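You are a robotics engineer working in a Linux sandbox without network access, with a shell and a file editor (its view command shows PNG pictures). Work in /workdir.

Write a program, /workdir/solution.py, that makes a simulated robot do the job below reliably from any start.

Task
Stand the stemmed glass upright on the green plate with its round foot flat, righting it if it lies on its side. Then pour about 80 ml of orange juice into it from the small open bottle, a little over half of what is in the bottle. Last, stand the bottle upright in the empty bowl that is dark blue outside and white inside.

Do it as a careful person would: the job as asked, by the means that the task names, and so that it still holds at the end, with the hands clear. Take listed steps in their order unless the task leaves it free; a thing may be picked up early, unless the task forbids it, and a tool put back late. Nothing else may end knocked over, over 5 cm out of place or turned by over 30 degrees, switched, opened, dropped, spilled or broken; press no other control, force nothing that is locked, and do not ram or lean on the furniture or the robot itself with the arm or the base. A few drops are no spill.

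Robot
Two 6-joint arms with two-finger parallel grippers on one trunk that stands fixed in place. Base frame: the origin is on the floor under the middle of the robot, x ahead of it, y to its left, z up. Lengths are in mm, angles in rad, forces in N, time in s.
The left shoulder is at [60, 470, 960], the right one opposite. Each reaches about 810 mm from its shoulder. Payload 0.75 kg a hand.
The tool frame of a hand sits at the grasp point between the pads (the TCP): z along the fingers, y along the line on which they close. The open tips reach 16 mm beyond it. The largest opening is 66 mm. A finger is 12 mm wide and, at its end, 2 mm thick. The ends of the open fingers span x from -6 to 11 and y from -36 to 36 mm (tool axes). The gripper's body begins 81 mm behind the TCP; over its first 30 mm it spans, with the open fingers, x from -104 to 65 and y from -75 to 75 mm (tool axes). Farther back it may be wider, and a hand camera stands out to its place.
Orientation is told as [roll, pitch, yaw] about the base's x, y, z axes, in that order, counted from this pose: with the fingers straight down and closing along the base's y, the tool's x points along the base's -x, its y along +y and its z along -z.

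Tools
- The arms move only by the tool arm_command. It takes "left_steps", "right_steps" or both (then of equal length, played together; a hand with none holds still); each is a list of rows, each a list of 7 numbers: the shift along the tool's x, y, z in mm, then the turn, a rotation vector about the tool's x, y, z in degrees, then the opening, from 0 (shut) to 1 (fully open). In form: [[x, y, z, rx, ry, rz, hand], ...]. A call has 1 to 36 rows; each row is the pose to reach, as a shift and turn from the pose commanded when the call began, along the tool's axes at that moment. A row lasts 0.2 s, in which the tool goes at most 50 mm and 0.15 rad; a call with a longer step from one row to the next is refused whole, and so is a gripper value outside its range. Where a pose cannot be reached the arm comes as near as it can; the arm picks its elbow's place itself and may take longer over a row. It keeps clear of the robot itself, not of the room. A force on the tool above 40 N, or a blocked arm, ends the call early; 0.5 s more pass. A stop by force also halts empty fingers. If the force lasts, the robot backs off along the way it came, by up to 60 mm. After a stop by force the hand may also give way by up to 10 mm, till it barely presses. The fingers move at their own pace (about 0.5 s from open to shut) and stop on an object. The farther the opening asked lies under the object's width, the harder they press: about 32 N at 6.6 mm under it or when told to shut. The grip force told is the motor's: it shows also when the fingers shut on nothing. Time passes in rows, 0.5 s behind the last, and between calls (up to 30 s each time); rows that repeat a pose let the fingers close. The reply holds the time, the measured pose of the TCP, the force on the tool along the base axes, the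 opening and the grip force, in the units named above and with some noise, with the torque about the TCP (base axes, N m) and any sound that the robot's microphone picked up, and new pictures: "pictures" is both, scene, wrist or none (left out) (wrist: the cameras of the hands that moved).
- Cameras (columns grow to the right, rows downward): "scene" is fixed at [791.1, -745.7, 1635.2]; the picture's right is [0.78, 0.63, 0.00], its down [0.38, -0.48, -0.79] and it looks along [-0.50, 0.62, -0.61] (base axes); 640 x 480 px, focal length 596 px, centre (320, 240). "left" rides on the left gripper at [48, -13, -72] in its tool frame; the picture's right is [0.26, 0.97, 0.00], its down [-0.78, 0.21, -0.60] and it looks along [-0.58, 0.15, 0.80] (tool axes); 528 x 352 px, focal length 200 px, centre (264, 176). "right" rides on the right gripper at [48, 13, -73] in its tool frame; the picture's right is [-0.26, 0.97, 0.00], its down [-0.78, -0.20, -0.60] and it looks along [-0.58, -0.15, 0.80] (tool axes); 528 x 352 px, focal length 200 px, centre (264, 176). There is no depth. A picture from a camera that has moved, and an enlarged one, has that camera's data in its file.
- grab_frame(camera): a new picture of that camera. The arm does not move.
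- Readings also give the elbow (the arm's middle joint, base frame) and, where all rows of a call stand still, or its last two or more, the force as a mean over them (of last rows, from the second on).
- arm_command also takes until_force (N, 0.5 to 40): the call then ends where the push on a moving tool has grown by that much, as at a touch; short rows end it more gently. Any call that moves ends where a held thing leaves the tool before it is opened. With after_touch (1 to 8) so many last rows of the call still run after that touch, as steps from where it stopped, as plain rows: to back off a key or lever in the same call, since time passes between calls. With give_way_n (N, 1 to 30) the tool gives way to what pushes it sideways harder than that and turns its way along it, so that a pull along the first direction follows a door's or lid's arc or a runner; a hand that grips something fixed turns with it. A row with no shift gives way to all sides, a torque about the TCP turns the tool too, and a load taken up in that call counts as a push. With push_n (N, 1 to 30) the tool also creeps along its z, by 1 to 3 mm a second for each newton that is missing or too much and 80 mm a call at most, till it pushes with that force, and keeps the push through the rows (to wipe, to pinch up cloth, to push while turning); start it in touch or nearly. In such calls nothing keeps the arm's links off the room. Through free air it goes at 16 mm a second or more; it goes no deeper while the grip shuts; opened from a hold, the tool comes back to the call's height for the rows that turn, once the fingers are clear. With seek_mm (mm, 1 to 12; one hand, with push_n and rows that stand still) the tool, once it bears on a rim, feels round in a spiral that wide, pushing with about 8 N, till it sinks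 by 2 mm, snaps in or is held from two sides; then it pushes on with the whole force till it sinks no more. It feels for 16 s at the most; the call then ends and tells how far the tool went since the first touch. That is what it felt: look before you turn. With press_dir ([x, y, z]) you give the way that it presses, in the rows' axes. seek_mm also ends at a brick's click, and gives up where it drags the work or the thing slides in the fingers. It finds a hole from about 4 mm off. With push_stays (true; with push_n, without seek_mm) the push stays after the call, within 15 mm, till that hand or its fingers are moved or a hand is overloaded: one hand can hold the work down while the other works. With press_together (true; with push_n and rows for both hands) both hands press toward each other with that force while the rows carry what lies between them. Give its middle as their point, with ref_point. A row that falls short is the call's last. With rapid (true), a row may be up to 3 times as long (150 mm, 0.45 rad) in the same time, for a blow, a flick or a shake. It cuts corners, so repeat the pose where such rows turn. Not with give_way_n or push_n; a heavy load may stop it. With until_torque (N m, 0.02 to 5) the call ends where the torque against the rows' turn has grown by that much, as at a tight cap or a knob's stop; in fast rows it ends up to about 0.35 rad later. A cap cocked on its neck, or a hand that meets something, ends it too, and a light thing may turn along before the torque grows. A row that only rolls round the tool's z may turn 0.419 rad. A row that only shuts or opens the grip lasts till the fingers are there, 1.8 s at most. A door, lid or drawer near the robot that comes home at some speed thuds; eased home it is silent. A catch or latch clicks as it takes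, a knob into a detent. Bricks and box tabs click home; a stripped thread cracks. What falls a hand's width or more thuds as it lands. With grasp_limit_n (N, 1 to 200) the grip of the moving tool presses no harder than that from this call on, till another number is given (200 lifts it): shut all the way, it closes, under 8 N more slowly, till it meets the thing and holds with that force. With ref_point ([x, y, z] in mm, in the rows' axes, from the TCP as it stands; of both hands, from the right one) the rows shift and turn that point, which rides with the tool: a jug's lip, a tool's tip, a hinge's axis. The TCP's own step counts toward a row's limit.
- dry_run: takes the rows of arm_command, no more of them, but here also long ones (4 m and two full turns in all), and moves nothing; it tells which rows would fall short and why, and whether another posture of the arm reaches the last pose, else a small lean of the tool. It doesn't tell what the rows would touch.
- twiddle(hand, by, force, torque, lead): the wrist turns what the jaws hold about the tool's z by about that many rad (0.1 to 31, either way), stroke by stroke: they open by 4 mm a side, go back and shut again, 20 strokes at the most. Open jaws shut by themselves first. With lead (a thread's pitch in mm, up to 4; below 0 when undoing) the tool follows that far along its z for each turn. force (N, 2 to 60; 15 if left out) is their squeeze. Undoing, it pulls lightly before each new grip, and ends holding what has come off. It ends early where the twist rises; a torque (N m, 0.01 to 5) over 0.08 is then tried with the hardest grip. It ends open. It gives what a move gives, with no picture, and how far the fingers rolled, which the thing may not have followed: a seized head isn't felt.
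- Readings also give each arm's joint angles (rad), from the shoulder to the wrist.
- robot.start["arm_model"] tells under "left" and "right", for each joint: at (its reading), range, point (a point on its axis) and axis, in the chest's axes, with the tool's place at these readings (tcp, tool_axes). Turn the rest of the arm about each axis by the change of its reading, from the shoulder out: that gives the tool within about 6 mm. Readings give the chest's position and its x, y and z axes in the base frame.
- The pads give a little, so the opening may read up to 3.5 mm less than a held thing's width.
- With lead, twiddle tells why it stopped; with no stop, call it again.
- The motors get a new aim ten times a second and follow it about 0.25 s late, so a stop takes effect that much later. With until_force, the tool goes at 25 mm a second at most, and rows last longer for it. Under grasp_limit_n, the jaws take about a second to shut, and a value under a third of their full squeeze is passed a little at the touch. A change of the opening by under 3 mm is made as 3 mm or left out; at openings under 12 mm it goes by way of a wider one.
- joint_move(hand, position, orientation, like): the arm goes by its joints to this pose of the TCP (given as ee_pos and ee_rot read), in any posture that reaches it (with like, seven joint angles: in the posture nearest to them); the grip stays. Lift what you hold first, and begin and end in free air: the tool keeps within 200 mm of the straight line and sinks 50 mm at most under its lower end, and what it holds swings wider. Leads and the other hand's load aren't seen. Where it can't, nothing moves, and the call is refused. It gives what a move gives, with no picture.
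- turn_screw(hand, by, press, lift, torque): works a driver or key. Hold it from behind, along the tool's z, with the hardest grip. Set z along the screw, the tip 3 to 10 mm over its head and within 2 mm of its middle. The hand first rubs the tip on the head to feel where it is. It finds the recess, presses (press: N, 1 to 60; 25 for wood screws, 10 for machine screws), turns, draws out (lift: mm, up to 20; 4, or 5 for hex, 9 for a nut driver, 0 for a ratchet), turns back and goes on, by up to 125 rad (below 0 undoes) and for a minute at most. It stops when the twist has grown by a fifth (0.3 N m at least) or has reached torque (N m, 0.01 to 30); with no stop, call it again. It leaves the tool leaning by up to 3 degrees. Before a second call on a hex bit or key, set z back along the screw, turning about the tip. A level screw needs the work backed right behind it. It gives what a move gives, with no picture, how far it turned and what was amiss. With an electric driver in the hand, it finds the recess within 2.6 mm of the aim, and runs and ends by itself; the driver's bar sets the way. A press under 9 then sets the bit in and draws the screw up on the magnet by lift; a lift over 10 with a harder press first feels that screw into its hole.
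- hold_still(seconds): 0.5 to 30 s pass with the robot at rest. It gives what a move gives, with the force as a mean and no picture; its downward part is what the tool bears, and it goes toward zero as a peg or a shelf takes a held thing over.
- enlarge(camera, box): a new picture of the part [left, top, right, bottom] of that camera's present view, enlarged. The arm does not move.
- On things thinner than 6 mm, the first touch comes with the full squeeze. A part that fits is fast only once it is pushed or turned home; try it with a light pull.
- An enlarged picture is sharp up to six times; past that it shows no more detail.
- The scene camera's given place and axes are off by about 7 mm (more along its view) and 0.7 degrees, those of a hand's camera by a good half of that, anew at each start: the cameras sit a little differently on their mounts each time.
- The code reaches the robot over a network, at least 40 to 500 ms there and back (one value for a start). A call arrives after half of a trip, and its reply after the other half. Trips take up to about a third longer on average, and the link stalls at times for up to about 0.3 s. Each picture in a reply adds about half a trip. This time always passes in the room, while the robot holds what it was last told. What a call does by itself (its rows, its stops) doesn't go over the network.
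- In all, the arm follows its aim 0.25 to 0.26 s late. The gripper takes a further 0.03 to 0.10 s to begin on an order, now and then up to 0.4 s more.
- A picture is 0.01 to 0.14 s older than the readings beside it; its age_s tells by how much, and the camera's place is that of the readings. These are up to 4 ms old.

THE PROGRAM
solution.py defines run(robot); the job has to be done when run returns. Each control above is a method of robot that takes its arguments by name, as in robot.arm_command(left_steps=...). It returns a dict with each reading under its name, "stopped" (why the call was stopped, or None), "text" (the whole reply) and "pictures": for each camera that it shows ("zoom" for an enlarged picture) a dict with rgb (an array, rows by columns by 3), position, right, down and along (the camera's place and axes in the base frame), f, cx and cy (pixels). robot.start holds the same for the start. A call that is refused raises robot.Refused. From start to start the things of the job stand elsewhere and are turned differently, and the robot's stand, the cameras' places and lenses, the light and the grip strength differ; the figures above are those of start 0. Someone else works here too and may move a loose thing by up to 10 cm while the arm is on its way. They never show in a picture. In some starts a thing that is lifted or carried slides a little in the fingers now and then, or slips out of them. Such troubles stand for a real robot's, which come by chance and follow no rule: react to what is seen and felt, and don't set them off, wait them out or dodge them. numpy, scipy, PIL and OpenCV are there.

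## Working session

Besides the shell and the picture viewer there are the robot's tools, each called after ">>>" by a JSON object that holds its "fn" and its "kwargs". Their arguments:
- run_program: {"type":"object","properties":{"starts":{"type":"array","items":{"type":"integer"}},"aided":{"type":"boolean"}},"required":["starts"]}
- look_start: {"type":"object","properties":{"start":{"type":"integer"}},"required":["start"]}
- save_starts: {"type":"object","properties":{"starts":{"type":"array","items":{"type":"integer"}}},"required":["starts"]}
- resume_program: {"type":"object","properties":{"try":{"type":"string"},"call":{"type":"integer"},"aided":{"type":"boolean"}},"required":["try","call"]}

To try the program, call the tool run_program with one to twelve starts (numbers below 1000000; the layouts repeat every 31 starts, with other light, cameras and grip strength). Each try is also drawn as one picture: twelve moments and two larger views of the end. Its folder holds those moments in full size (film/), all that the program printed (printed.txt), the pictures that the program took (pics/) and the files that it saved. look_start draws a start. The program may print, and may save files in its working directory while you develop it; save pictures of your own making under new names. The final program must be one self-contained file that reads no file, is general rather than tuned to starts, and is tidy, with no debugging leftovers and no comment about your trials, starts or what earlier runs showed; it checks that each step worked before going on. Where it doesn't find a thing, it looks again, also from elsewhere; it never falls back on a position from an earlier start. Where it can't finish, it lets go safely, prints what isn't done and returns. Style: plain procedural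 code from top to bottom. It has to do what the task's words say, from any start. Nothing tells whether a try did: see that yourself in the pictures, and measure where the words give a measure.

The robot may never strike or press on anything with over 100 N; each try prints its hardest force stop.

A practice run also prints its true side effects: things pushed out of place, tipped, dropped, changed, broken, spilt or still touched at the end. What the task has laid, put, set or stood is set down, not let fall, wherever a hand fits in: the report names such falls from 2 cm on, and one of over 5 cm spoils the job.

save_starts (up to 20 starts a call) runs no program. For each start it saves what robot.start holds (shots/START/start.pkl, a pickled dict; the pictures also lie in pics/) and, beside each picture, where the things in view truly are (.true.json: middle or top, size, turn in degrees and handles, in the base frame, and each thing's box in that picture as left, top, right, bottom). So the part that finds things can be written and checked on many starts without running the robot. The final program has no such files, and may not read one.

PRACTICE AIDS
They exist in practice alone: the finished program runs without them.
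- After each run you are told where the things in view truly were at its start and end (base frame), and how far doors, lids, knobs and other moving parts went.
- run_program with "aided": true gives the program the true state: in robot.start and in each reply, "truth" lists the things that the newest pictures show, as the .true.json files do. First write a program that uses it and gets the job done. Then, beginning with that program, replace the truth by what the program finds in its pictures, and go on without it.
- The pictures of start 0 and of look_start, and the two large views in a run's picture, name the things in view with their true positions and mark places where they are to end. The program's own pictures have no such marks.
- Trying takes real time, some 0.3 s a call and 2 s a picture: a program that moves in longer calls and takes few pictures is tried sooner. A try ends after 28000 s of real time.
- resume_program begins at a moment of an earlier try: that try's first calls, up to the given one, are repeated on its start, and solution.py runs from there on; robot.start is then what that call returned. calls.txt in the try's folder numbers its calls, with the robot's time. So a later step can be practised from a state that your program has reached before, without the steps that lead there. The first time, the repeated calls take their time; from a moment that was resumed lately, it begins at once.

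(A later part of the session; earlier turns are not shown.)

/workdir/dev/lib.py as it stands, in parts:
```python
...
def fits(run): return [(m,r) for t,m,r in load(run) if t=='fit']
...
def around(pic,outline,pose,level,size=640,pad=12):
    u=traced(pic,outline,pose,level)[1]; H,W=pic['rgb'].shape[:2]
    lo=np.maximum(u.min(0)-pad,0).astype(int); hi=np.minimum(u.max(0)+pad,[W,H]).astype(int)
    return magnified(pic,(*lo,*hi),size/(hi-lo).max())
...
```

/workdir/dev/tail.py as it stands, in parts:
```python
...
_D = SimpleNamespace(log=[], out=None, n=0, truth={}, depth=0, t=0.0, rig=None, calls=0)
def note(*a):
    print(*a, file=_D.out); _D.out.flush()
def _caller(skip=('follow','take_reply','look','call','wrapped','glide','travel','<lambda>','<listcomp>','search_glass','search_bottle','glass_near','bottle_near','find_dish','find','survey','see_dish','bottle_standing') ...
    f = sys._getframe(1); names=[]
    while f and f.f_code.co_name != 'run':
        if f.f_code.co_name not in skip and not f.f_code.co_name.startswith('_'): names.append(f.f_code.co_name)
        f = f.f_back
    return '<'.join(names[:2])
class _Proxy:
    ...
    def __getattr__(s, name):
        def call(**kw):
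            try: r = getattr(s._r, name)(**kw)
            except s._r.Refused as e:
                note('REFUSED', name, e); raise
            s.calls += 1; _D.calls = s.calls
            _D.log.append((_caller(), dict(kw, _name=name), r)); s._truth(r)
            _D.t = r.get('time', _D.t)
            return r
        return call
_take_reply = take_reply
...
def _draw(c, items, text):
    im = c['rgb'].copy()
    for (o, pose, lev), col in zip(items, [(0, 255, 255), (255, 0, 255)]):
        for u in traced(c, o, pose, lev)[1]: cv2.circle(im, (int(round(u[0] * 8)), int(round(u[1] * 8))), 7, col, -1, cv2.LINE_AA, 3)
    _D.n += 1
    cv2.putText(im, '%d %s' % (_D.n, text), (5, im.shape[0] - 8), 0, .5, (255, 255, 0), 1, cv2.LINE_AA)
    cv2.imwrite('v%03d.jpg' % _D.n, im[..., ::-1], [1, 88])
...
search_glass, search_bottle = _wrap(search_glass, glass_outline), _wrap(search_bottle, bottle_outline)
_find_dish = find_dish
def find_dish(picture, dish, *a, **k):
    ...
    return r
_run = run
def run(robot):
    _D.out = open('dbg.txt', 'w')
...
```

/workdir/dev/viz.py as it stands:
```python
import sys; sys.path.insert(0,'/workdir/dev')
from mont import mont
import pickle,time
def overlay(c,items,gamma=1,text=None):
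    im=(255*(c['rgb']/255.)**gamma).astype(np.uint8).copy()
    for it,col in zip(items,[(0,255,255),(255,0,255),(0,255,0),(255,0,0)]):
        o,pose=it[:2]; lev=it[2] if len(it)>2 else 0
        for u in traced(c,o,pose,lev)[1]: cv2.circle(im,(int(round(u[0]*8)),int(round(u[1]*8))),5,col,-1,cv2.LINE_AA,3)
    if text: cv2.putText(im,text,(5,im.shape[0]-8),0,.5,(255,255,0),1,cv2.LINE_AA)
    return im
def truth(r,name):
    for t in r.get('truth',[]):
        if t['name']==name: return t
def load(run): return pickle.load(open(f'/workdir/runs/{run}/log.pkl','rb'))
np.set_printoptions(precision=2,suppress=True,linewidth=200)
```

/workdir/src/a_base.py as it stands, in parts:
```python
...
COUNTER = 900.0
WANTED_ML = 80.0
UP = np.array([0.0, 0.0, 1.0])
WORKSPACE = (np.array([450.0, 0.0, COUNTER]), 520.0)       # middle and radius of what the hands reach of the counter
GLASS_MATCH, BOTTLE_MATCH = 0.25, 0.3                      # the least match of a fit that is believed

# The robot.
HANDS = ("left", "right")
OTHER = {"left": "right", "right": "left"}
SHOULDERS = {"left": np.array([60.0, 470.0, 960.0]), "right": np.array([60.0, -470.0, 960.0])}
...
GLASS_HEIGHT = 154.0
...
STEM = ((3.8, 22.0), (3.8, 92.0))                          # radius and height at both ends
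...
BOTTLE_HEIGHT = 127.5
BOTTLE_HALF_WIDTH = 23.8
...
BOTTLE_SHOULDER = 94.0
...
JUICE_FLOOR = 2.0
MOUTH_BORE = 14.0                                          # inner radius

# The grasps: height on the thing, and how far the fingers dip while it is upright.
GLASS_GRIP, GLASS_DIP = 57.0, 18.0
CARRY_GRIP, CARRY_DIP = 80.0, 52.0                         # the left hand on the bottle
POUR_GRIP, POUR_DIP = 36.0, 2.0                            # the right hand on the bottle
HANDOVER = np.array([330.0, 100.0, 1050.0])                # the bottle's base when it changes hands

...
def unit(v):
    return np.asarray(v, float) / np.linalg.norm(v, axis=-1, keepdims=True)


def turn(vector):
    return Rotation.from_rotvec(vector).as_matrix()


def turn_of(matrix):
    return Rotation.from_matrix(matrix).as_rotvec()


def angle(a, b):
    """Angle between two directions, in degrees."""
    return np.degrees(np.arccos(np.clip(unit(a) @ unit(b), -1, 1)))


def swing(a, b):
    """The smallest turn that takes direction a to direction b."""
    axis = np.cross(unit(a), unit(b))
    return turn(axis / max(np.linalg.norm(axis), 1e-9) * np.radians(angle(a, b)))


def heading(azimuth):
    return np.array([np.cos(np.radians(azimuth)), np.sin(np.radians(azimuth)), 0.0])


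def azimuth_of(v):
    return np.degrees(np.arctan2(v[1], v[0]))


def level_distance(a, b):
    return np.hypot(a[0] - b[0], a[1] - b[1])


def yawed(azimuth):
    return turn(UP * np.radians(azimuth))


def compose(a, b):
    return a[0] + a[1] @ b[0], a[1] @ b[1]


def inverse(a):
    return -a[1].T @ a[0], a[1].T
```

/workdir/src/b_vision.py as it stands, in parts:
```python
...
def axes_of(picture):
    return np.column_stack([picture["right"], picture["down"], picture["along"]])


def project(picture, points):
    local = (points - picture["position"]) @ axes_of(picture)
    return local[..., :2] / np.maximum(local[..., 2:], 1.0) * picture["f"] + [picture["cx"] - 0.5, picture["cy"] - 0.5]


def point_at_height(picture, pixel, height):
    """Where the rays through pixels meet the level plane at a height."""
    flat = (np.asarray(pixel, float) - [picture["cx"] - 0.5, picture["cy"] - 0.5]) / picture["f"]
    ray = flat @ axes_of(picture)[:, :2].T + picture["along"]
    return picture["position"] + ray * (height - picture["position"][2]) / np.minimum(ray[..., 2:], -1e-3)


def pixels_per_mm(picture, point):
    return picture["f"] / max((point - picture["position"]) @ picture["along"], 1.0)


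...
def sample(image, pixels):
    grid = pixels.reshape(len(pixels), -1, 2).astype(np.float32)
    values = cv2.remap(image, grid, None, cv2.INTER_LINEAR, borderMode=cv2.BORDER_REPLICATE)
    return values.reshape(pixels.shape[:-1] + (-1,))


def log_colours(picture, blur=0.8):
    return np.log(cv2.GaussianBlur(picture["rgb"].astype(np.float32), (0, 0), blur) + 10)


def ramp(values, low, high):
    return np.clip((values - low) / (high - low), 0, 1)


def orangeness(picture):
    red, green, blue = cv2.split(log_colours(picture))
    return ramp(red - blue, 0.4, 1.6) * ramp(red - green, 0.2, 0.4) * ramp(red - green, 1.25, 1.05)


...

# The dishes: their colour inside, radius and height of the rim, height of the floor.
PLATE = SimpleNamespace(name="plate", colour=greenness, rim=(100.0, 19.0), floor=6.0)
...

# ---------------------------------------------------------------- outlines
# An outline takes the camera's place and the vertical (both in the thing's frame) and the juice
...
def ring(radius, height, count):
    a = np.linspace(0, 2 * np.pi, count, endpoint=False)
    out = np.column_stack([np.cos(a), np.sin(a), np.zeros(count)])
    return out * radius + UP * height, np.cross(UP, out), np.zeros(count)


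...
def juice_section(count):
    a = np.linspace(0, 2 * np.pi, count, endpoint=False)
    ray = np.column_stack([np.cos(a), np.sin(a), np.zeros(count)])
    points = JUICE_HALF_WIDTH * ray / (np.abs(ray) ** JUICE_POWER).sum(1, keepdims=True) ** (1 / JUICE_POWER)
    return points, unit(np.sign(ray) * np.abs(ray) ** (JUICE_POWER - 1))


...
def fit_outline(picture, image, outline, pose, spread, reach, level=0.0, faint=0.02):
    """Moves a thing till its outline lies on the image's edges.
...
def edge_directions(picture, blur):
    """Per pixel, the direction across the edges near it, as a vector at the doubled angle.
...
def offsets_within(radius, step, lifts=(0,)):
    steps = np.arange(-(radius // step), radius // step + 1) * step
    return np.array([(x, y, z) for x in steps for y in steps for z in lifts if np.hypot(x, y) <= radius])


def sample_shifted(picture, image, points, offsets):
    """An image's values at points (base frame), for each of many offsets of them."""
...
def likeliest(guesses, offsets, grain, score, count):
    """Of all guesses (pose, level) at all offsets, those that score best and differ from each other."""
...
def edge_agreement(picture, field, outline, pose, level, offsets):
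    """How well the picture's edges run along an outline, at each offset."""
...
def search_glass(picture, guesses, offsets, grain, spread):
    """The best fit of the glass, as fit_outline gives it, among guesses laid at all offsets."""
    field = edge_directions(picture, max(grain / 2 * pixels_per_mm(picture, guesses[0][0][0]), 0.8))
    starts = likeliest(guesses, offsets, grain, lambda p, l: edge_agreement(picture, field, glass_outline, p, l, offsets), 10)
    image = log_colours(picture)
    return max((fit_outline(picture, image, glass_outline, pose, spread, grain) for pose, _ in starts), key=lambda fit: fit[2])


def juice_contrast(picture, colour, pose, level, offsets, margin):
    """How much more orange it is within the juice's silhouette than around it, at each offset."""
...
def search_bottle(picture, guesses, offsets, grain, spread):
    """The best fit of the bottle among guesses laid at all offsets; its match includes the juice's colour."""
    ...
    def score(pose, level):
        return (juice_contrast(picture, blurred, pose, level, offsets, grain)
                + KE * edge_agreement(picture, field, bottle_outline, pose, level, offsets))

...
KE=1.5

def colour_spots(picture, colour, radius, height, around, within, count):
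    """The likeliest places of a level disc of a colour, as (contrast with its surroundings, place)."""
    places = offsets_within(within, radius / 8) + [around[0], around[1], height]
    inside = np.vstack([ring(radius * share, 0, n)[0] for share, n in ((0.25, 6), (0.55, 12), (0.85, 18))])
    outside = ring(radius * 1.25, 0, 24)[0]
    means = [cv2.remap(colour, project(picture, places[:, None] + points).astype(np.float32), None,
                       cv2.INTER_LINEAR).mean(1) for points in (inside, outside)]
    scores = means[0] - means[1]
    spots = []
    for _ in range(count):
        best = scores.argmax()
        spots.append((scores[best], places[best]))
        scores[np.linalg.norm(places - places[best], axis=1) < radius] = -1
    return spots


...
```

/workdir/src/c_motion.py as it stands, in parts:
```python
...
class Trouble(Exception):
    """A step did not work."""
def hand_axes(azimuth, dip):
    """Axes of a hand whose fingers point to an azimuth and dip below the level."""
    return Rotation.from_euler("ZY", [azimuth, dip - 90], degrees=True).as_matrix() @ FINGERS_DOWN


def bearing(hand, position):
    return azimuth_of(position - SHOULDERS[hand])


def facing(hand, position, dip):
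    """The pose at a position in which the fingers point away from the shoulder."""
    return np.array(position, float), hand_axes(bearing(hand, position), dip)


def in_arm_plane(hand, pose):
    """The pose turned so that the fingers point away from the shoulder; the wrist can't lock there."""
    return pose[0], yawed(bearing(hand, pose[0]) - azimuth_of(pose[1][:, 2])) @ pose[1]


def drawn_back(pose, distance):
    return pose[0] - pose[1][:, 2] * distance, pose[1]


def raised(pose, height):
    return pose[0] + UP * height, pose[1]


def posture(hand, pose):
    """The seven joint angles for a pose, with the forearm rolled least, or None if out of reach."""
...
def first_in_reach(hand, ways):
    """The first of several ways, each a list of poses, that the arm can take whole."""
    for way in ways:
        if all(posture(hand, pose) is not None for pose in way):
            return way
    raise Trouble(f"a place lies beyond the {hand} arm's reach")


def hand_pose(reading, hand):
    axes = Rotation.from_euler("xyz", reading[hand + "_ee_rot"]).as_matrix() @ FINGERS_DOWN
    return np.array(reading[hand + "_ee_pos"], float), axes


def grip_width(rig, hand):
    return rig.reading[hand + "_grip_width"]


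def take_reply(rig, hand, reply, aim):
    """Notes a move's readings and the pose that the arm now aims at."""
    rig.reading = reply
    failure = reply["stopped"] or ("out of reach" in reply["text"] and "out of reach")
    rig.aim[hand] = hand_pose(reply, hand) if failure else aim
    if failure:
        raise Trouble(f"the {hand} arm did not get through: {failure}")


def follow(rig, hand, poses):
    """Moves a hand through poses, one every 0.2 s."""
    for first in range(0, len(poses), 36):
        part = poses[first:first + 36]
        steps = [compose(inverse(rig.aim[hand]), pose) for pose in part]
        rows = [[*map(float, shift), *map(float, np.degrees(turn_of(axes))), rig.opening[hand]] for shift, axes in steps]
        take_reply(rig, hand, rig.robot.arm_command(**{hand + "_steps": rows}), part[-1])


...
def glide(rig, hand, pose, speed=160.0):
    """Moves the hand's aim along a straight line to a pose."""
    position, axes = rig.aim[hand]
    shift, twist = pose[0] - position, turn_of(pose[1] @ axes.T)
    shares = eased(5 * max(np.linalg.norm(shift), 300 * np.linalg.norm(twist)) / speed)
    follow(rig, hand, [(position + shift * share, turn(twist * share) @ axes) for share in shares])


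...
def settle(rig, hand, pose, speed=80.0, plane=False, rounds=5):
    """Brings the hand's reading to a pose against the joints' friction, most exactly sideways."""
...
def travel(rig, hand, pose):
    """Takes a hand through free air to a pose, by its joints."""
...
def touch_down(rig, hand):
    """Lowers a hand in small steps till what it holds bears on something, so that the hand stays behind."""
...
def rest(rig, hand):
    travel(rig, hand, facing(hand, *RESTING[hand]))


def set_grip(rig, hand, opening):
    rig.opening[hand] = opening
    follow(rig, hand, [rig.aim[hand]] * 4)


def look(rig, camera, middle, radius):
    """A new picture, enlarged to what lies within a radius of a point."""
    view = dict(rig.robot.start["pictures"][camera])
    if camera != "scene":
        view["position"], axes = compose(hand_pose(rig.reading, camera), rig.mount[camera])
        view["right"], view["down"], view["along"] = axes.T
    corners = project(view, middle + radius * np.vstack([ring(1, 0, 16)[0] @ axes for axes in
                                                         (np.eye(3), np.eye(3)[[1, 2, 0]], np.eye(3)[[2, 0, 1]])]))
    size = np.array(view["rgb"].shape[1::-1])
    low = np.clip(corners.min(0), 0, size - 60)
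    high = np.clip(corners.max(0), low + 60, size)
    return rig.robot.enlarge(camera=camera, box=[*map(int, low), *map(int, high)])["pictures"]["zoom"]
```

View /workdir/dev/v.png

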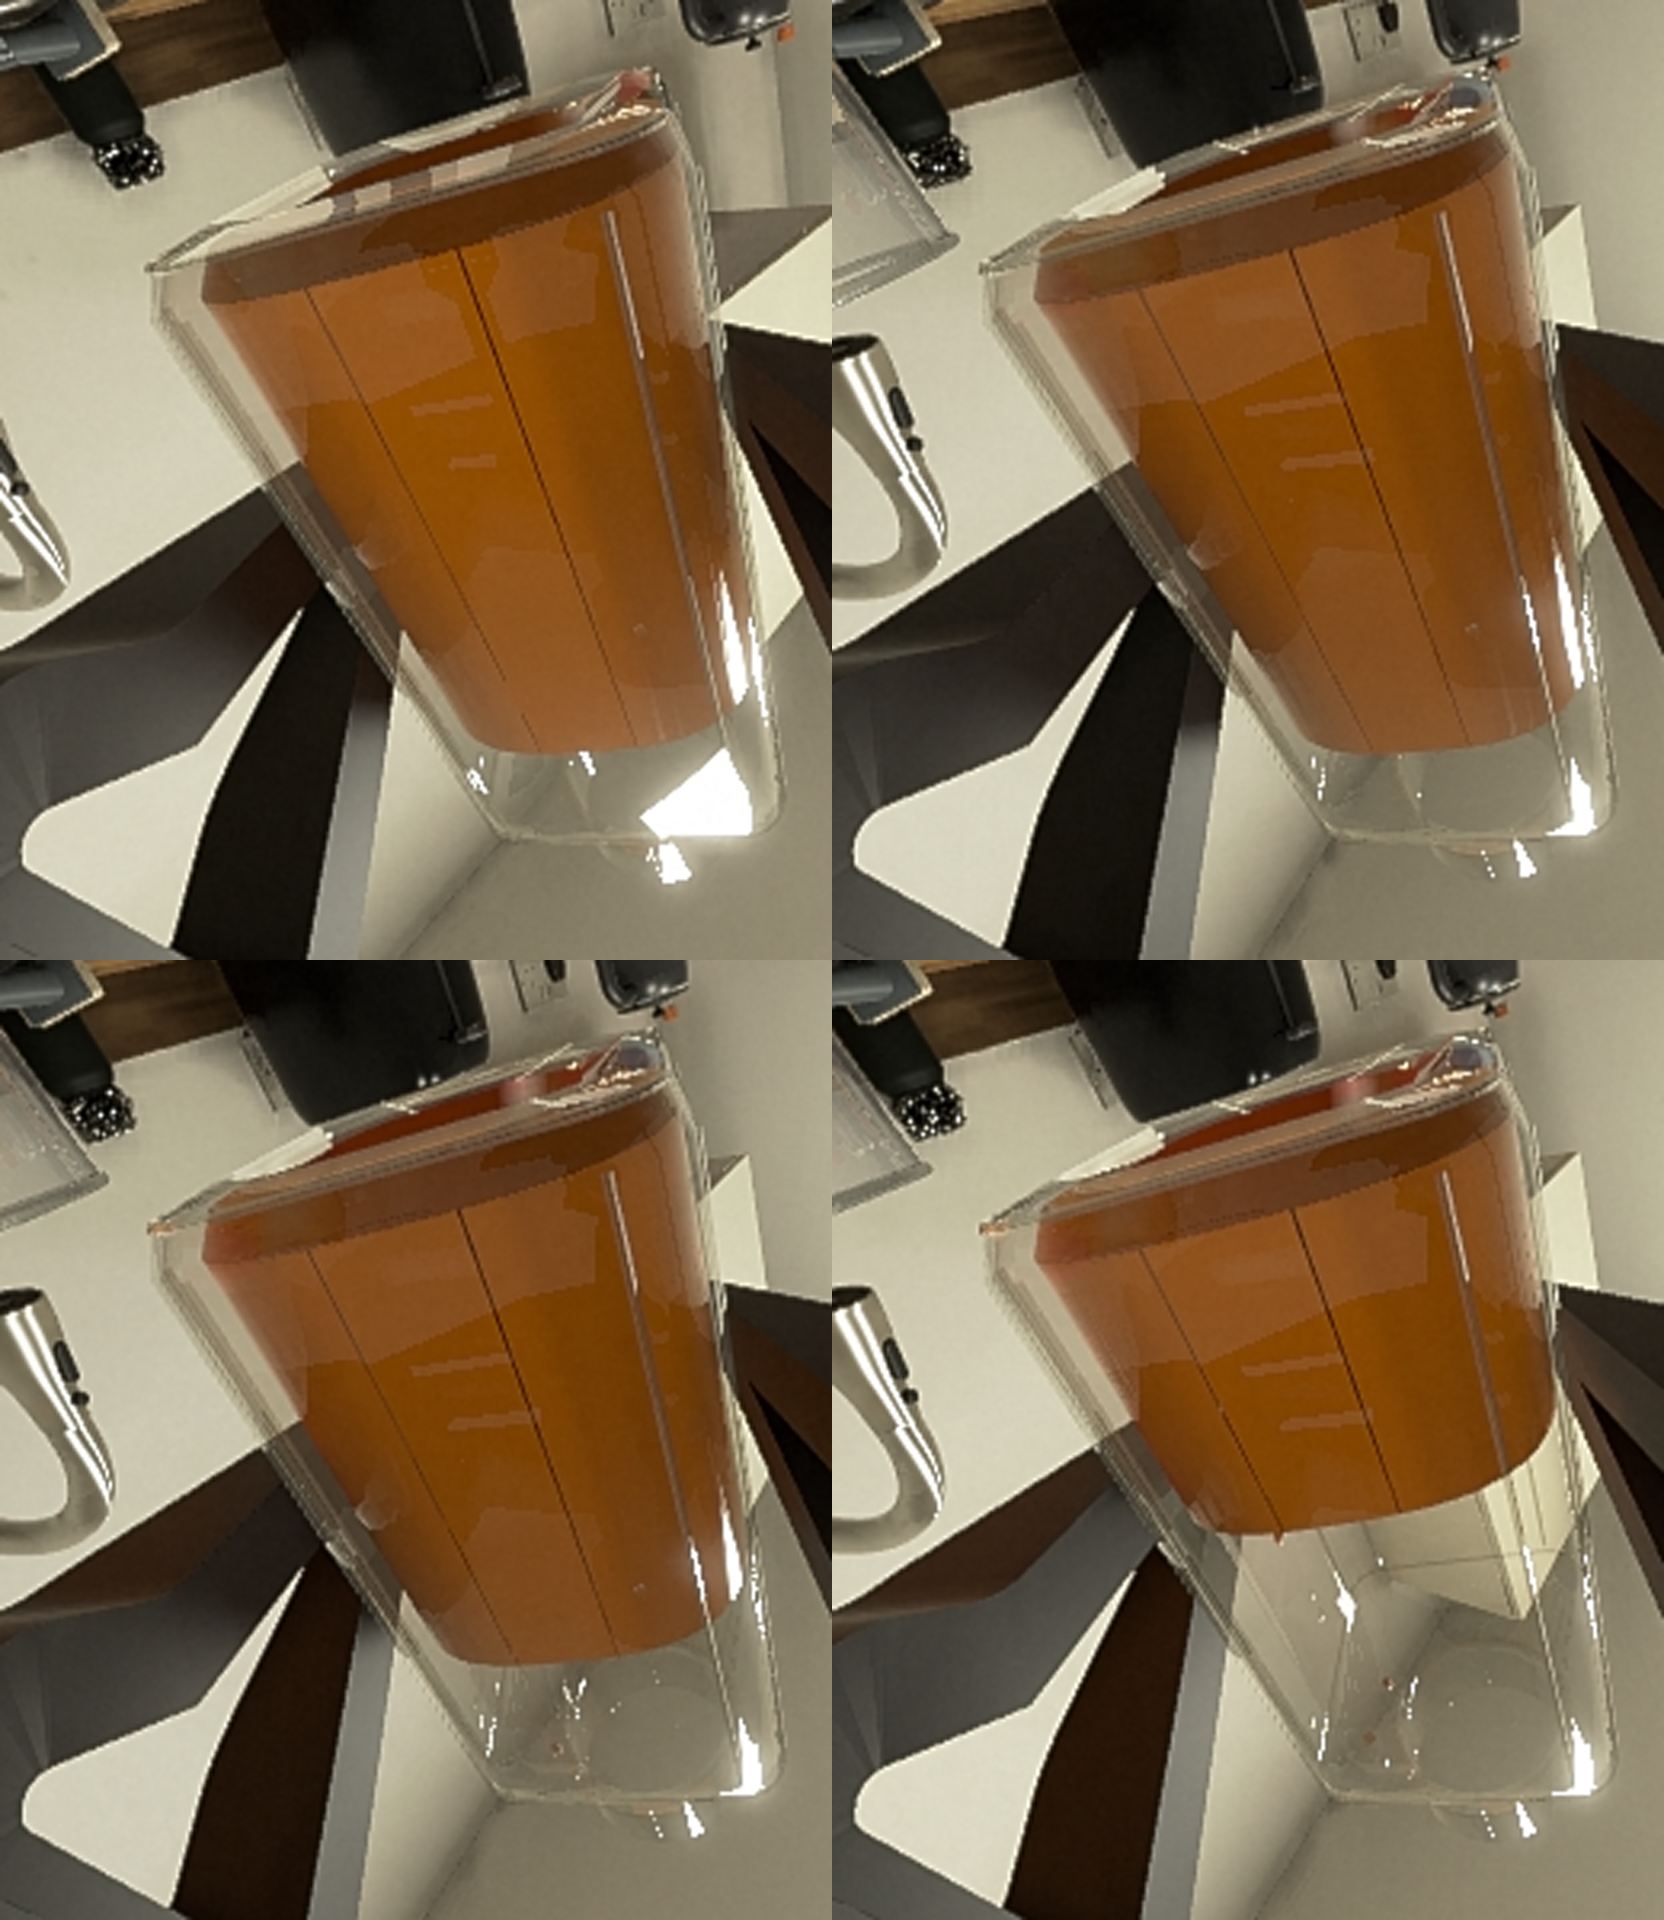

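```bash
cd /workdir; cp -r src dev/src_012; python - <<'E'
import re
a=open('src/a_base.py').read()
a=a.replace('''GLASS_MATCH, BOTTLE_MATCH = 0.25, 0.3                      # the least match of a fit that is believed
''','''TRIES = 10                                                 # how many troubles are worked round before giving up
''')
a=a.replace('''UP = np.array([0.0, 0.0, 1.0])
''','''UP = np.array([0.0, 0.0, 1.0])
UNMOVED = (np.zeros(3), np.eye(3))
''')
a=a.replace('''MOUTH_BORE = 14.0                                          # inner radius
''','''ML_PER_MM = 1.94
SPILLING = ((10, 20, 34, 50.5, 67.5, 81, 92), (95, 90, 85, 80, 75, 70, 64))  # juice levels, and the tilts at which they run over
''')
a=a.replace('''HANDOVER = np''','''POUR_ASIDE, POUR_ABOVE = 100.0, 40.0                       # that grasp from the middle of the glass's rim, while pouring
HANDOVER = np''')
open('src/a_base.py','w').write(a)

b=open('src/b_vision.py').read()
b=b.replace('''def project(picture, points):''','''def camera_of(picture):
    return np.array(picture["position"], float), axes_of(picture)


def seen_from(picture, camera):
    """The same picture with another pose of its camera."""
    return dict(picture, position=camera[0], right=camera[1][:, 0], down=camera[1][:, 1], along=camera[1][:, 2])


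def project(picture, points):''')
i=b.index('def point_at_height'); j=b.index('def pixels_per_mm'); b=b[:i]+b[j:]
i=b.index('# The dishes: their'); j=b.index('# ---------------------------------------------------------------- outlines'); b=b[:i]+b[j:]
b=b.replace('+ KE * edge','+ 1.5 * edge').replace('KE=1.5\n','\n')
i=b.index('def colour_spots')
b=b[:i]+'''def juice_level(picture, bottle):
    """The level of the juice in a bottle that is seen from close by and from below, against the room."""
    section, normals = juice_section(88)
    eye = (picture["position"] - bottle[0]) @ bottle[1]
    near = section[normals @ unit(eye * [1, 1, 0]) > 0.85]
    levels = np.arange(8, BOTTLE_SHOULDER, 0.1)
    up = bottle[1][2]
    points = near + (levels[:, None] - near @ up / up[2])[..., None] * UP
    colours = sample(log_colours(picture), project(picture, bottle[0] + points @ bottle[1].T))
    tint = np.median(colours[..., 0] - colours[..., 2], axis=1)
    return levels[np.cumsum(ramp(tint, 0.5, 0.9) - 0.5).argmax()]


def dish_contrast(picture, colour, radius, centres):
    """How much more of a colour there is in a level disc than around it, for each of many centres."""
    inside = np.vstack([ring(radius * share, 0, count)[0] for share, count in ((0.25, 6), (0.55, 12), (0.85, 18))])
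    means = [sample_shifted(picture, colour, centres[0] + points, centres - centres[0]).mean(1)
             for points in (inside, ring(radius * 1.25, 0, 24)[0])]
    return means[0] - means[1]


def find_dish(picture, dish, around, within, slack):
    """Pose of the plate or the bowl within some mm of a place, or None. slack: the camera's error in degrees."""
    def outline(*_):
        return ring(*dish.rim, 120)

    (radius, height), colour, image = dish.rim, dish.colour(picture), log_colours(picture)
    standing = (np.array([around[0], around[1], COUNTER]), np.eye(3))
    wide, near = offsets_within(within, radius / 8), offsets_within(36, 4, range(-24, 25, 8))
    spots = likeliest([(standing, 0)], wide, radius / 3, lambda p, _: dish_contrast(picture, colour, radius, p[0] + UP * height + wide), 4)
    best, most = None, 0.0
    for spot, _ in spots:
        if dish_contrast(picture, colour, radius, spot[0][None] + UP * height)[0] < 0.2:
            continue
        field = edge_directions(picture, max(2 * pixels_per_mm(picture, spot[0]), 0.8))
        starts = likeliest([(spot, 0)], near, 4, lambda p, l: edge_agreement(picture, field, outline, p, l, near), 4)
        for start, reach in [(spot, 18)] + [(start, 6) for start, _ in starts]:
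            pose, _, match = fit_outline(picture, image, outline, start, (25, 25, 20, slack, slack, 1, 1), reach, faint=0.05)
            contrast = dish_contrast(picture, colour, radius, pose[0][None] + pose[1][:, 2] * height)[0]
            if contrast > 0.2 and match > 0.45 and contrast * match ** 3 > most:
                best, most = pose, contrast * match ** 3
    return best


# The dishes: their colour inside, radius and height of the rim, height of the floor.
PLATE = SimpleNamespace(name="plate", colour=greenness, rim=(100.0, 19.0), floor=6.0)
BOWL = SimpleNamespace(name="bowl", colour=whiteness, rim=(75.0, 67.0), floor=8.0)

# What is carried: its width in the fingers, its search and the least match of a fit that is believed.
GLASS = SimpleNamespace(name="glass", height=GLASS_HEIGHT, width=2 * STEM[0][0], search=search_glass, match=0.25)
BOTTLE = SimpleNamespace(name="bottle", height=BOTTLE_HEIGHT, width=2 * BOTTLE_HALF_WIDTH, search=search_bottle, match=0.3)
'''
open('src/b_vision.py','w').write(b)

c=open('src/c_motion.py').read()
c=c.replace('''    rig.reading = reply
    failure''','''    rig.reading, rig.trim[hand] = reply, UNMOVED
    failure''')
c=c.replace('''        raise Trouble(f"the {hand} arm did not get through: {failure}")
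''','''        raise Trouble(f"the {hand} arm did not get through: {failure}")
    if hand == rig.holder and grip_width(rig, hand) < 2.5:
        raise Trouble(f"the {rig.thing.name} has slipped out")
''')
c=c.replace('''        take_reply(rig, hand, rig.robot.arm_command(**{hand + "_steps": rows}), part[-1])
''','''        take_reply(rig, hand, rig.robot.arm_command(**{hand + "_steps": rows}), part[-1])
''')
i=c.index('def look(')
c=c[:i]+'''def look(rig, camera, middle, radius):
    """A new picture, enlarged to what lies within a radius of a point."""
    view = rig.robot.start["pictures"][camera]
    if camera != "scene":
        view = seen_from(view, compose(rig.trim[camera], compose(hand_pose(rig.reading, camera), rig.mount[camera])))
    circle = ring(radius, 0, 16)[0]
    corners = project(view, middle + np.vstack([np.roll(circle, k, axis=1) for k in range(3)]))
    size = np.array(view["rgb"].shape[1::-1])
    low = np.clip(corners.min(0), 0, size - 60)
    high = np.clip(corners.max(0), low + 60, size)
    picture = rig.robot.enlarge(camera=camera, box=[*map(int, low), *map(int, high)])["pictures"]["zoom"]
    return seen_from(picture, compose(rig.trim[camera], camera_of(picture)))
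'''
open('src/c_motion.py','w').write(c)
E
cat > src/d_task.py <<'E'

# ---------------------------------------------------------------- looking

def look_at(rig, camera, thing, pose, margin):
    return look(rig, camera, pose[0] + pose[1][:, 2] * thing.height / 2, 0.58 * thing.height + margin)


def see_thing(rig, camera, thing, pose, within):
    """The pose of the glass or the bottle, which is within some mm of a pose and turned about as that is."""
    grain = max(within / 12, 2.0)
    offsets = offsets_within(within, grain, np.arange(-within, within + 1, grain))
    picture = look_at(rig, camera, thing, pose, within)
    pose, _, match = thing.search(picture, [(pose, rig.level)], offsets, grain, (20, 20, 20, 4, 4, 4, 0.3))
    if match < thing.match:
        raise Trouble(f"the {thing.name} is not where it was")
    return pose


def on_counter(position):
    return np.array([position[0], position[1], COUNTER])


def see_dish(rig, hand, dish, place):
    """The place of the plate or the bowl, near a place. As it stands level, it puts the hand's camera right."""
    for within in (50, 170):
        pose = find_dish(look(rig, hand, place + UP * dish.rim[1], dish.rim[0] + within), dish, place, within, 5)
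        if pose is not None:
            level = (on_counter(pose[0]), swing(pose[1][:, 2], UP) @ pose[1])
            rig.trim[hand] = compose(compose(level, inverse(pose)), rig.trim[hand])
            return level[0]
    raise Trouble(f"the {dish.name} is not where it was")


def watch(rig, hand, place, nearest=220, height=245):
    """Puts a hand where its camera has a clear view of a place on the counter and of what is over it."""
    back = heading(bearing(hand, place))
    ways = ([facing(hand, place - back * d + UP * height, 30 + 5500 / d)] for d in range(nearest, 560, 20))
    travel(rig, hand, first_in_reach(hand, ways)[0])


def survey(rig, find, name):
    """Seeks a thing all over the counter: by the scene camera, then by the hands' cameras."""
    found = find("scene", rig.robot.grab_frame(camera="scene")["pictures"]["scene"])
    for hand, y in (("left", 100), ("right", -200), ("left", 350), ("right", -450)):
        if found is None and hand != rig.holder:
            watch(rig, hand, np.array([500, y, COUNTER]))
            found = find(hand, rig.robot.grab_frame(camera=hand)["pictures"][hand])
            rest(rig, hand)
    if found is None:
        raise Trouble(f"the {name} was not found")
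    return found


def seek_dish(rig, dish):
    """The place of the plate or the bowl, roughly."""
    def find(camera, picture):
        return find_dish(picture, dish, *WORKSPACE, 2 if camera == "scene" else 5)
    return on_counter(survey(rig, find, dish.name)[0])


def bottle_standing(rig, camera, place, within, levels):
    """Pose, level and match of the bottle, standing on the counter or in a dish within some mm of a place."""
    guesses = [((on_counter(place), yawed(a)), level) for a in range(0, 90, 15) for level in levels]
    picture = look_at(rig, camera, BOTTLE, guesses[0][0], within)
    return search_bottle(picture, guesses, offsets_within(within, 4, (-16, -8, 0, 8, 16)), 4, (20, 20, 15, 3, 3, 8, 5))


def seek_bottle(rig):
    """The pose of the standing bottle and the level of its juice, both roughly."""
    def find(camera, picture):
        colour, offsets = orangeness(picture), offsets_within(WORKSPACE[1], 6)
        guess = ((WORKSPACE[0], np.eye(3)), rig.level or 60)
        for (place, _), _ in likeliest([guess], offsets, 15, lambda p, l: juice_contrast(picture, colour, p, l, offsets, 6), 4):
            bottle, level, match = bottle_standing(rig, camera, place, 30, [rig.level] if rig.level else range(45, 90, 10))
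            if match > BOTTLE.match + 0.1:
                return bottle, level
    return survey(rig, find, "bottle")


def seek_glass(rig, plate):
    """The pose of the glass, found by the right camera from one place after another round the plate."""
    lying = [yawed(a) @ turn([0, np.radians(81), 0]) for a in range(0, 360, 10)]
    for x in (0, -90, 90):
        for y in (-250, -400, -100, 50, 200):
            middle = plate + [x, y, 52]
            views = [drawn_back((middle, turn([0, -np.radians(lean), 0]) @ hand_axes(90, 92)), 175) for lean in range(0, 60, 10)]
            for view in [view for view in views if posture("right", view) is not None][:1]:
                travel(rig, "right", view)
                guesses = [((middle - axes[:, 2] * GLASS_HEIGHT / 2, axes), 0) for axes in lying]
                guesses.append(((middle - UP * 49, np.eye(3)), 0))
                offsets = offsets_within(130, 4, (-14, 0, 14))
                glass, _, match = search_glass(look(rig, "right", middle, 200), guesses, offsets, 4, (20, 20, 20, 5, 5, 5, 1))
                if match > GLASS.match + 0.1:
                    return glass
    raise Trouble("the glass was not found")


# ---------------------------------------------------------------- holding

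def grasp(rig, hand, thing, pose):
    """Shuts the fingers on a thing that is seen at a pose."""
    held = compose(inverse(hand_pose(rig.reading, hand)), pose)
    set_grip(rig, hand, 0.0)
    if not thing.width - 4.5 < grip_width(rig, hand) < thing.width + 2.5:
        raise Trouble(f"the fingers did not close on the {thing.name} as they should")
    rig.holder, rig.thing, rig.held = hand, thing, held


def held_pose(rig):
    return compose(hand_pose(rig.reading, rig.holder), rig.held)


def lift(rig, height):
    """Lifts what has just been grasped, and notes where it was taken from."""
    rig.taken_from = hand_pose(rig.reading, rig.holder)
    glide(rig, rig.holder, raised(rig.aim[rig.holder], height), 110)


def withdraw(rig, hand):
    """Opens a hand, draws it back along its fingers and takes it clear of the counter."""
    if hand == rig.holder:
        rig.holder = None
    set_grip(rig, hand, 1.0)
    for distance in (120, 90, 60):
        if posture(hand, drawn_back(rig.aim[hand], distance)) is not None:
            glide(rig, hand, drawn_back(rig.aim[hand], distance), 90)
            break
    rest(rig, hand)


def stand_in(rig, dish, place):
    """Stands the held thing in the middle of a dish while the other hand's camera watches both.

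    Gives the dish's place.
    """
    hand, watcher = rig.holder, OTHER[rig.holder]
    hover = dish.rim[1] + 14
    thing, within = held_pose(rig), 50
    for _ in range(7):
        place = see_dish(rig, watcher, dish, place)
        thing = see_thing(rig, watcher, rig.thing, thing, within)
        now = hand_pose(rig.reading, hand)
        righting = swing(thing[1][:, 2], UP)
        standing = in_arm_plane(hand, (place + righting @ (now[0] - thing[0]), righting @ now[1]))
        if level_distance(thing[0], place) < 6 and abs(thing[0][2] - COUNTER - hover) < 12 and angle(thing[1][:, 2], UP) < 5:
            settle(rig, hand, raised(standing, dish.floor + 8), 60, plane=True)
            touch_down(rig, hand)
            withdraw(rig, hand)
            return place
        settle(rig, hand, raised(standing, hover), plane=True)
        thing, within = compose(hand_pose(rig.reading, hand), compose(inverse(now), thing)), 20
    raise Trouble(f"the {rig.thing.name} did not come to rest over the {dish.name}")


# ---------------------------------------------------------------- the glass

def glass_approach(glass):
    """The grasp on the stem, and the pose from which the hand looks at it first."""
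    axis = glass[1][:, 2]
    stem = glass[0] + axis * GLASS_GRIP
    if angle(axis, UP) < 30:
        grasps = [facing("right", stem, GLASS_DIP)]
    else:
        axes = hand_axes(azimuth_of(axis), angle(axis, UP) + GLASS_DIP)
        grasps = [(stem, turn(axis * np.radians(lean)) @ axes) for lean in (0, 12, -12, 24, -24, 36, -36)]
    return first_in_reach("right", ([pose, drawn_back(pose, 140), raised(pose, 150)] for pose in grasps))[:2]


def pick_glass(rig, plate):
    """Leads the right hand's open fingers round the stem by sight, shuts them and lifts the glass."""
    glass = seek_glass(rig, plate)
    travel(rig, "right", glass_approach(glass)[1])
    for distance, within in ((70, 30), (25, 12), (0, 10)):
        glass = see_thing(rig, "right", GLASS, glass, within)
        pose = drawn_back(glass_approach(glass)[0], distance)
        if distance:
            glide(rig, "right", pose)
        settle(rig, "right", pose, rounds=2 if distance else 5)
    grasp(rig, "right", GLASS, glass)
    lift(rig, 140)


def glass_on_plate(rig):
    """The pose of the glass by the left camera, if it stands flat on the plate's floor; else None."""
    rig.plate = see_dish(rig, "left", PLATE, rig.plate)
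    try:
        glass = see_thing(rig, "left", GLASS, (rig.plate + UP * PLATE.floor, np.eye(3)), 16)
    except Trouble:
        return None
    return glass if level_distance(glass[0], rig.plate) < 14 and angle(glass[1][:, 2], UP) < 4 else None


def stand_glass(rig):
    """Takes the glass by its stem, rights it and stands it in the middle of the plate."""
    rig.plate = seek_dish(rig, PLATE)
    watch(rig, "left", rig.plate)
    rig.plate = see_dish(rig, "left", PLATE, rig.plate)
    if rig.thing is BOTTLE or rig.holder is None:
        if rig.thing is not None and glass_on_plate(rig) is not None:
            return rest(rig, "left")
        put_back(rig)
        pick_glass(rig, rig.plate)
    over = rig.plate + UP * (PLATE.floor + GLASS_GRIP + 85)
    if angle(held_pose(rig)[1][:, 2], UP) > 30:
        glide(rig, "right", facing("right", over + UP * 30, 70))
    travel(rig, "right", facing("right", over, GLASS_DIP))
    rig.plate = stand_in(rig, PLATE, rig.plate)
    if glass_on_plate(rig) is None:
        raise Trouble("the glass does not stand flat on the plate")
    rest(rig, "left")


# ---------------------------------------------------------------- the bottle

def squared(bottle, azimuth):
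    """The same pose of the square bottle, with its x axis as near to an azimuth as can be."""
    return bottle[0], bottle[1] @ yawed(90 * round((azimuth - azimuth_of(bottle[1][:, 0])) / 90))


def bottle_grasp(bottle, height, dip):
    return compose(bottle, (UP * height, hand_axes(0, dip)))


def carrying_dip(place):
    """The steepest dip with which the left hand can lift the bottle out of the bowl at a place."""
    over = on_counter(place) + UP * (BOWL.rim[1] + CARRY_GRIP + 70)
    dips = [dip for dip in np.arange(CARRY_DIP, 30, -5) if posture("left", facing("left", over, dip)) is not None]
    if not dips:
        raise Trouble("a place lies beyond the left arm's reach")
    return dips[0]


def close_on_bottle(rig, hand, bottle, height, dip):
    """Leads the open fingers round the bottle by sight and shuts them."""
    for distance, within in ((80, 24), (42, 12)):
        pose = drawn_back(bottle_grasp(bottle, height, dip), distance)
        glide(rig, hand, pose, 120)
        settle(rig, hand, pose, rounds=3)
        bottle = see_thing(rig, hand, BOTTLE, bottle, within)
    settle(rig, hand, bottle_grasp(bottle, height, dip), 60)
    grasp(rig, hand, BOTTLE, bottle)


def pick_bottle(rig):
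    """Takes the standing bottle with the left hand, high up by two faces, and lifts it."""
    bottle, level = seek_bottle(rig)
    bottle, dip = squared(bottle, bearing("left", bottle[0])), carrying_dip(bottle[0])
    travel(rig, "left", drawn_back(bottle_grasp(bottle, CARRY_GRIP + 20, dip + 8), 130))
    found, level, match = bottle_standing(rig, "left", bottle[0], 60, (level - 8, level, level + 8))
    if match < BOTTLE.match:
        raise Trouble("the bottle is not where it was")
    rig.level = rig.level or level
    close_on_bottle(rig, "left", squared(found, azimuth_of(bottle[1][:, 0])), CARRY_GRIP, dip)
    lift(rig, 160)


def hand_over(rig, height, dip):
    """Passes the bottle to the other hand, which takes it by the two free faces."""
    giver, taker = rig.holder, OTHER[rig.holder]
    azimuths = {"left": -39.0, "right": 51.0}
    glide(rig, giver, compose((HANDOVER, yawed(azimuths[giver])), inverse(rig.held)), 130)
    bottle = squared(held_pose(rig), azimuths[taker])
    travel(rig, taker, drawn_back(bottle_grasp(bottle, height, dip), 130))
    close_on_bottle(rig, taker, see_thing(rig, taker, BOTTLE, bottle, 48), height, dip)
    withdraw(rig, giver)


def put_back(rig):
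    """Sets down what a hand holds, if anything, where it was taken from."""
    if rig.holder == "right" and rig.thing is BOTTLE:
        hand_over(rig, CARRY_GRIP, carrying_dip(rig.taken_from[0]))
    if rig.holder is not None:
        travel(rig, rig.holder, raised(rig.taken_from, 150))
        glide(rig, rig.holder, raised(rig.taken_from, 25), 100)
        touch_down(rig, rig.holder)
        withdraw(rig, rig.holder)


# ---------------------------------------------------------------- pouring

def measure_held(rig):
    """Looks at the bottle in the right hand: notes how it lies there and how much has left it."""
    bottle = held_pose(rig)
    picture = look_at(rig, "right", BOTTLE, bottle, 10)
    offsets = offsets_within(10, 2, range(-16, 17, 2))
    bottle, _, match = search_bottle(picture, [(bottle, juice_level(picture, bottle))], offsets, 2, (6, 6, 6, 3, 3, 4, 5))
    if match < BOTTLE.match:
        raise Trouble("the bottle is not seen in the hand")
    rig.held = compose(inverse(hand_pose(rig.reading, "right")), bottle)
    level = juice_level(picture, bottle)
    rig.full = rig.full or (level, rig.level)
    rig.poured = (rig.full[0] - level) * ML_PER_MM
    rig.level = rig.full[1] - rig.poured / ML_PER_MM


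def pouring_pose(rig, glass):
    """The right hand's pose beside the glass, from which a roll about its fingers tips the bottle over it."""
    azimuth = bearing("right", glass) + np.degrees(np.arcsin(POUR_ASIDE / level_distance(glass, SHOULDERS["right"])))
    grip = -rig.held[0] @ rig.held[1][:, 2]
    base = glass + (POUR_ASIDE + POUR_GRIP - grip) * heading(azimuth + 90) + UP * (GLASS_HEIGHT + POUR_ABOVE - grip)
    return in_arm_plane("right", compose((base, yawed(azimuth)), inverse(rig.held)))


def sight_glass(rig):
    """Shows the left camera the bottle above the glass. Gives the glass's place as the right arm reckons it."""
    pose = raised(pouring_pose(rig, rig.plate + UP * PLATE.floor), 120)
    glide(rig, "right", pose, 130)
    watch(rig, "left", on_counter(pose[0]), 220, 295)
    glass = glass_on_plate(rig)
    if glass is None:
        rig.step = 0
        raise Trouble("the glass no longer stands on the plate")
    bottle = held_pose(rig)
    return glass[0] + bottle[0] - see_thing(rig, "left", BOTTLE, bottle, 48)[0]


def tip(rig, tilt):
    """Rolls the bottle over till it leans by some degrees, lets it run out, and rights it again."""
    upright = rig.aim["right"]
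    glide(rig, "right", (upright[0], upright[1] @ yawed(np.interp(rig.level, *SPILLING) - 12)))
    position, axes = rig.aim["right"]
    glide(rig, "right", (position, axes @ yawed(tilt - angle(held_pose(rig)[1][:, 2], UP))), 18)
    rig.robot.hold_still(seconds=3)
    glide(rig, "right", upright)


def pour(rig):
    """Pours in small helpings. After each, the level tells how far the bottle truly leant."""
    measure_held(rig)
    glass = sight_glass(rig)
    tilt = np.interp(rig.level, *SPILLING) + 3
    for _ in range(10):
        if rig.poured > WANTED_ML - 4:
            rest(rig, "left")
            return glide(rig, "right", raised(rig.aim["right"], 50), 80)
        pose, plate = pouring_pose(rig, glass), rig.plate
        glide(rig, "right", pose, 100)
        settle(rig, "right", pose, plane=True, rounds=3)
        rig.plate = see_dish(rig, "left", PLATE, plate)
        if level_distance(rig.plate, plate) > 15:
            raise Trouble("the plate has been moved")
        before = rig.poured
        tip(rig, tilt)
        measure_held(rig)
        missing = WANTED_ML - rig.poured
        helping = missing if missing < 25 else 0.8 * missing
        tilt += np.interp(rig.level - helping / ML_PER_MM, *SPILLING) - np.interp(rig.level, *SPILLING)
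    raise Trouble("the juice does not run as it should")


def serve_juice(rig):
    if rig.holder is None:
        pick_bottle(rig)
    if rig.holder == "left":
        hand_over(rig, POUR_GRIP, POUR_DIP)
    pour(rig)


def stand_bottle(rig):
    """Stands the bottle in the middle of the bowl with the left hand."""
    if rig.holder is None:
        pick_bottle(rig)
    bowl = seek_dish(rig, BOWL)
    dip = carrying_dip(bowl)
    if rig.holder == "right":
        hand_over(rig, CARRY_GRIP, dip)
    glide(rig, "left", facing("left", bowl + UP * (BOWL.rim[1] + 45 + CARRY_GRIP), dip), 130)
    watch(rig, "right", bowl)
    bowl = see_dish(rig, "right", BOWL, stand_in(rig, BOWL, bowl))
    guesses = [((bowl + UP * BOWL.floor, yawed(a)), rig.level) for a in range(0, 90, 15)]
    picture = look_at(rig, "right", BOTTLE, guesses[0][0], 30)
    bottle, _, match = search_bottle(picture, guesses, offsets_within(30, 3), 3, (20, 20, 0.5, 4, 4, 8, 0.3))
    if match < BOTTLE.match or level_distance(bottle[0], bowl) > 20 or angle(bottle[1][:, 2], UP) > 8:
        raise Trouble("the bottle does not stand upright in the bowl")
    rest(rig, "right")


# ---------------------------------------------------------------- the job

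def recover(rig):
    """After a trouble: notes a lost thing, takes the empty hands away, and rights and raises a held thing."""
    rig.reading = rig.robot.hold_still(seconds=1)
    if rig.holder is not None and grip_width(rig, rig.holder) < 2.5:
        rig.holder = None
    for hand in sorted(HANDS, key=lambda hand: hand == rig.holder):
        try:
            if hand != rig.holder:
                withdraw(rig, hand)
            else:
                position, axes = rig.aim[hand]
                righting = swing(held_pose(rig)[1][:, 2], UP) if rig.thing is BOTTLE else np.eye(3)
                glide(rig, hand, (position + UP * np.clip(COUNTER + 230 - position[2], 0, 150), righting @ axes), 120)
        except Trouble as trouble:
            print(f"While drawing back, {trouble}.")


def run(robot):
    rig = SimpleNamespace(robot=robot, reading=robot.start, aim={}, opening={}, mount={}, trim={"scene": UNMOVED},
                          holder=None, thing=None, held=None, taken_from=None,
                          step=0, plate=None, level=0.0, full=None, poured=0.0)
    for hand in HANDS:
        rig.aim[hand], rig.opening[hand], rig.trim[hand] = hand_pose(robot.start, hand), 1.0, UNMOVED
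        rig.mount[hand] = compose(inverse(rig.aim[hand]), camera_of(robot.start["pictures"][hand]))
    steps = ((stand_glass, "standing the glass on the plate"), (serve_juice, "pouring the juice"),
             (stand_bottle, "standing the bottle in the bowl"))
    for _ in range(TRIES):
        try:
            while rig.step < len(steps):
                steps[rig.step][0](rig)
                rig.step += 1
            print(f"Done: the glass stands on the plate with about {rig.poured:.0f} ml in it, the bottle in the bowl.")
            return
        except Trouble as trouble:
            print(f"While {steps[rig.step][1]}: {trouble}.")
            recover(rig)
    try:
        put_back(rig)
    except Trouble as trouble:
        print(f"The {rig.thing.name} could not be put back: {trouble}.")
    print(f"Not done: {', '.join(name for _, name in steps[rig.step:])}. About {rig.poured:.0f} ml are poured.")
E
python - <<'E'
t=open('/workdir/dev/tail.py').read()
t=t.replace("'glass_near','bottle_near'","'see_thing','look_at'")
t=t.replace("_find_dish = find_dish","GLASS.search, BOTTLE.search = search_glass, search_bottle\n_find_dish = find_dish")
t=t.replace("""            _D.t = r.get('time', _D.t)
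""","""            _D.t = r.get('time', _D.t)
            if name == 'hold_still' and kw['seconds'] == 3 and _D.truth: _tipped()
""")
t=t.replace("_run = run\n",'''def _tipped():
    rig = _D.rig
    _draw(look(rig, 'scene', rig.plate + UP * 150, 130), [], 'tipped')
    b, g = _D.truth.get('juice bottle'), _D.truth.get('coupe glass')
    note('   TIPPED v%d read %.1f' % (_D.n, angle(held_pose(rig)[1][:, 2], UP)), 'az %.0f' % azimuth_of(held_pose(rig)[1][:, 2]), b, g['centre'])
_measure_held = measure_held
def measure_held(rig):
    _measure_held(rig)
    note('   POURED %.1f level %.1f full' % (rig.poured, rig.level), rig.full, 'held', -rig.held[0] @ rig.held[1], np.degrees(turn_of(rig.held[1] @ hand_axes(0, POUR_DIP))))
_print = print
def print(*a, **k):
    _print(*a, **k)
    if 'file' not in k: note('!!', *a)
_run = run
''')
t=t.replace("""    print(*a, file=_D.out)""","""    _print(*a, file=_D.out)""")
open('/workdir/dev/tail.py','w').write(t)
E
cat > dev/t.py <<'E'
exec(open('/workdir/dev/lib.py').read())
import json
for run in ('012_start0','011_start0','010_start3'):
  for m,r in fits(run):
    if m['tag']=='dish':
        t=time.time(); a=m['args']; d=PLATE if 'plate' in m['outline'] else BOWL
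        p=find_dish(m['picture'],d,a[0],a[1],a[2][1])
        print(run,m['v'],r and r['pose'][0],None if p is None else (p[0],round(angle(p[1][:,2],UP),1)),round(time.time()-t,2))
for s in range(39):
    if s==15: continue
    st=pickle.load(open(f'shots/{s}/start.pkl','rb')); T=json.load(open(f'shots/{s}/pics/000_scene.true.json')); T=T if isinstance(T,list) else T['things']
    T={t['name']:t for t in T}; o=[]
    for d,n in ((PLATE,'side plate'),(BOWL,'cereal bowl')):
        p=find_dish(st['pictures']['scene'],d,*WORKSPACE,2)
        o.append(None if p is None else (p[0]-[*T[n]['centre'][:2],900]).round())
    print(s,*o)
E
python dev/t.py
```

```text
012_start0 1 [436.37 -99.98 905.45] (array([436.36, -99.97, 905.43]), np.float64(1.2)) 0.45
012_start0 2 [458.38 -98.3  891.8 ] (array([458.38, -98.3 , 891.81]), np.float64(1.2)) 0.43
012_start0 8 [458.54 -98.21 891.72] (array([458.56, -98.24, 891.69]), np.float64(1.3)) 0.42
012_start0 10 [437.63 -83.13 908.51] (array([458.51, -98.14, 891.81]), np.float64(1.4)) 0.41
012_start0 12 [458.41 -98.19 891.9 ] (array([458.44, -98.23, 891.86]), np.float64(1.2)) 0.41
012_start0 36 [466.63 157.83 902.35] (array([466.41, 158.45, 901.93]), np.float64(1.5)) 0.44
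012_start0 40 [501.48 157.98 906.83] (array([501.48, 157.99, 906.82]), np.float64(2.8)) 0.11
012_start0 42 [501.95 158.55 906.71] (array([501.89, 158.48, 906.76]), np.float64(2.8)) 0.42
012_start0 44 [502.1  158.68 906.55] (array([502.06, 158.64, 906.57]), np.float64(2.9)) 0.21
012_start0 46 [502.2  157.79 906.72] (array([502.21, 157.8 , 906.71]), np.float64(2.9)) 0.11Traceback (most recent call last):
  File "/workdir/dev/t.py", line 7, in <module>
    p=find_dish(m['picture'],d,a[0],a[1],a[2][1])
                                         ~~~~^^^
TypeError: 'int' object is not subscriptable
```

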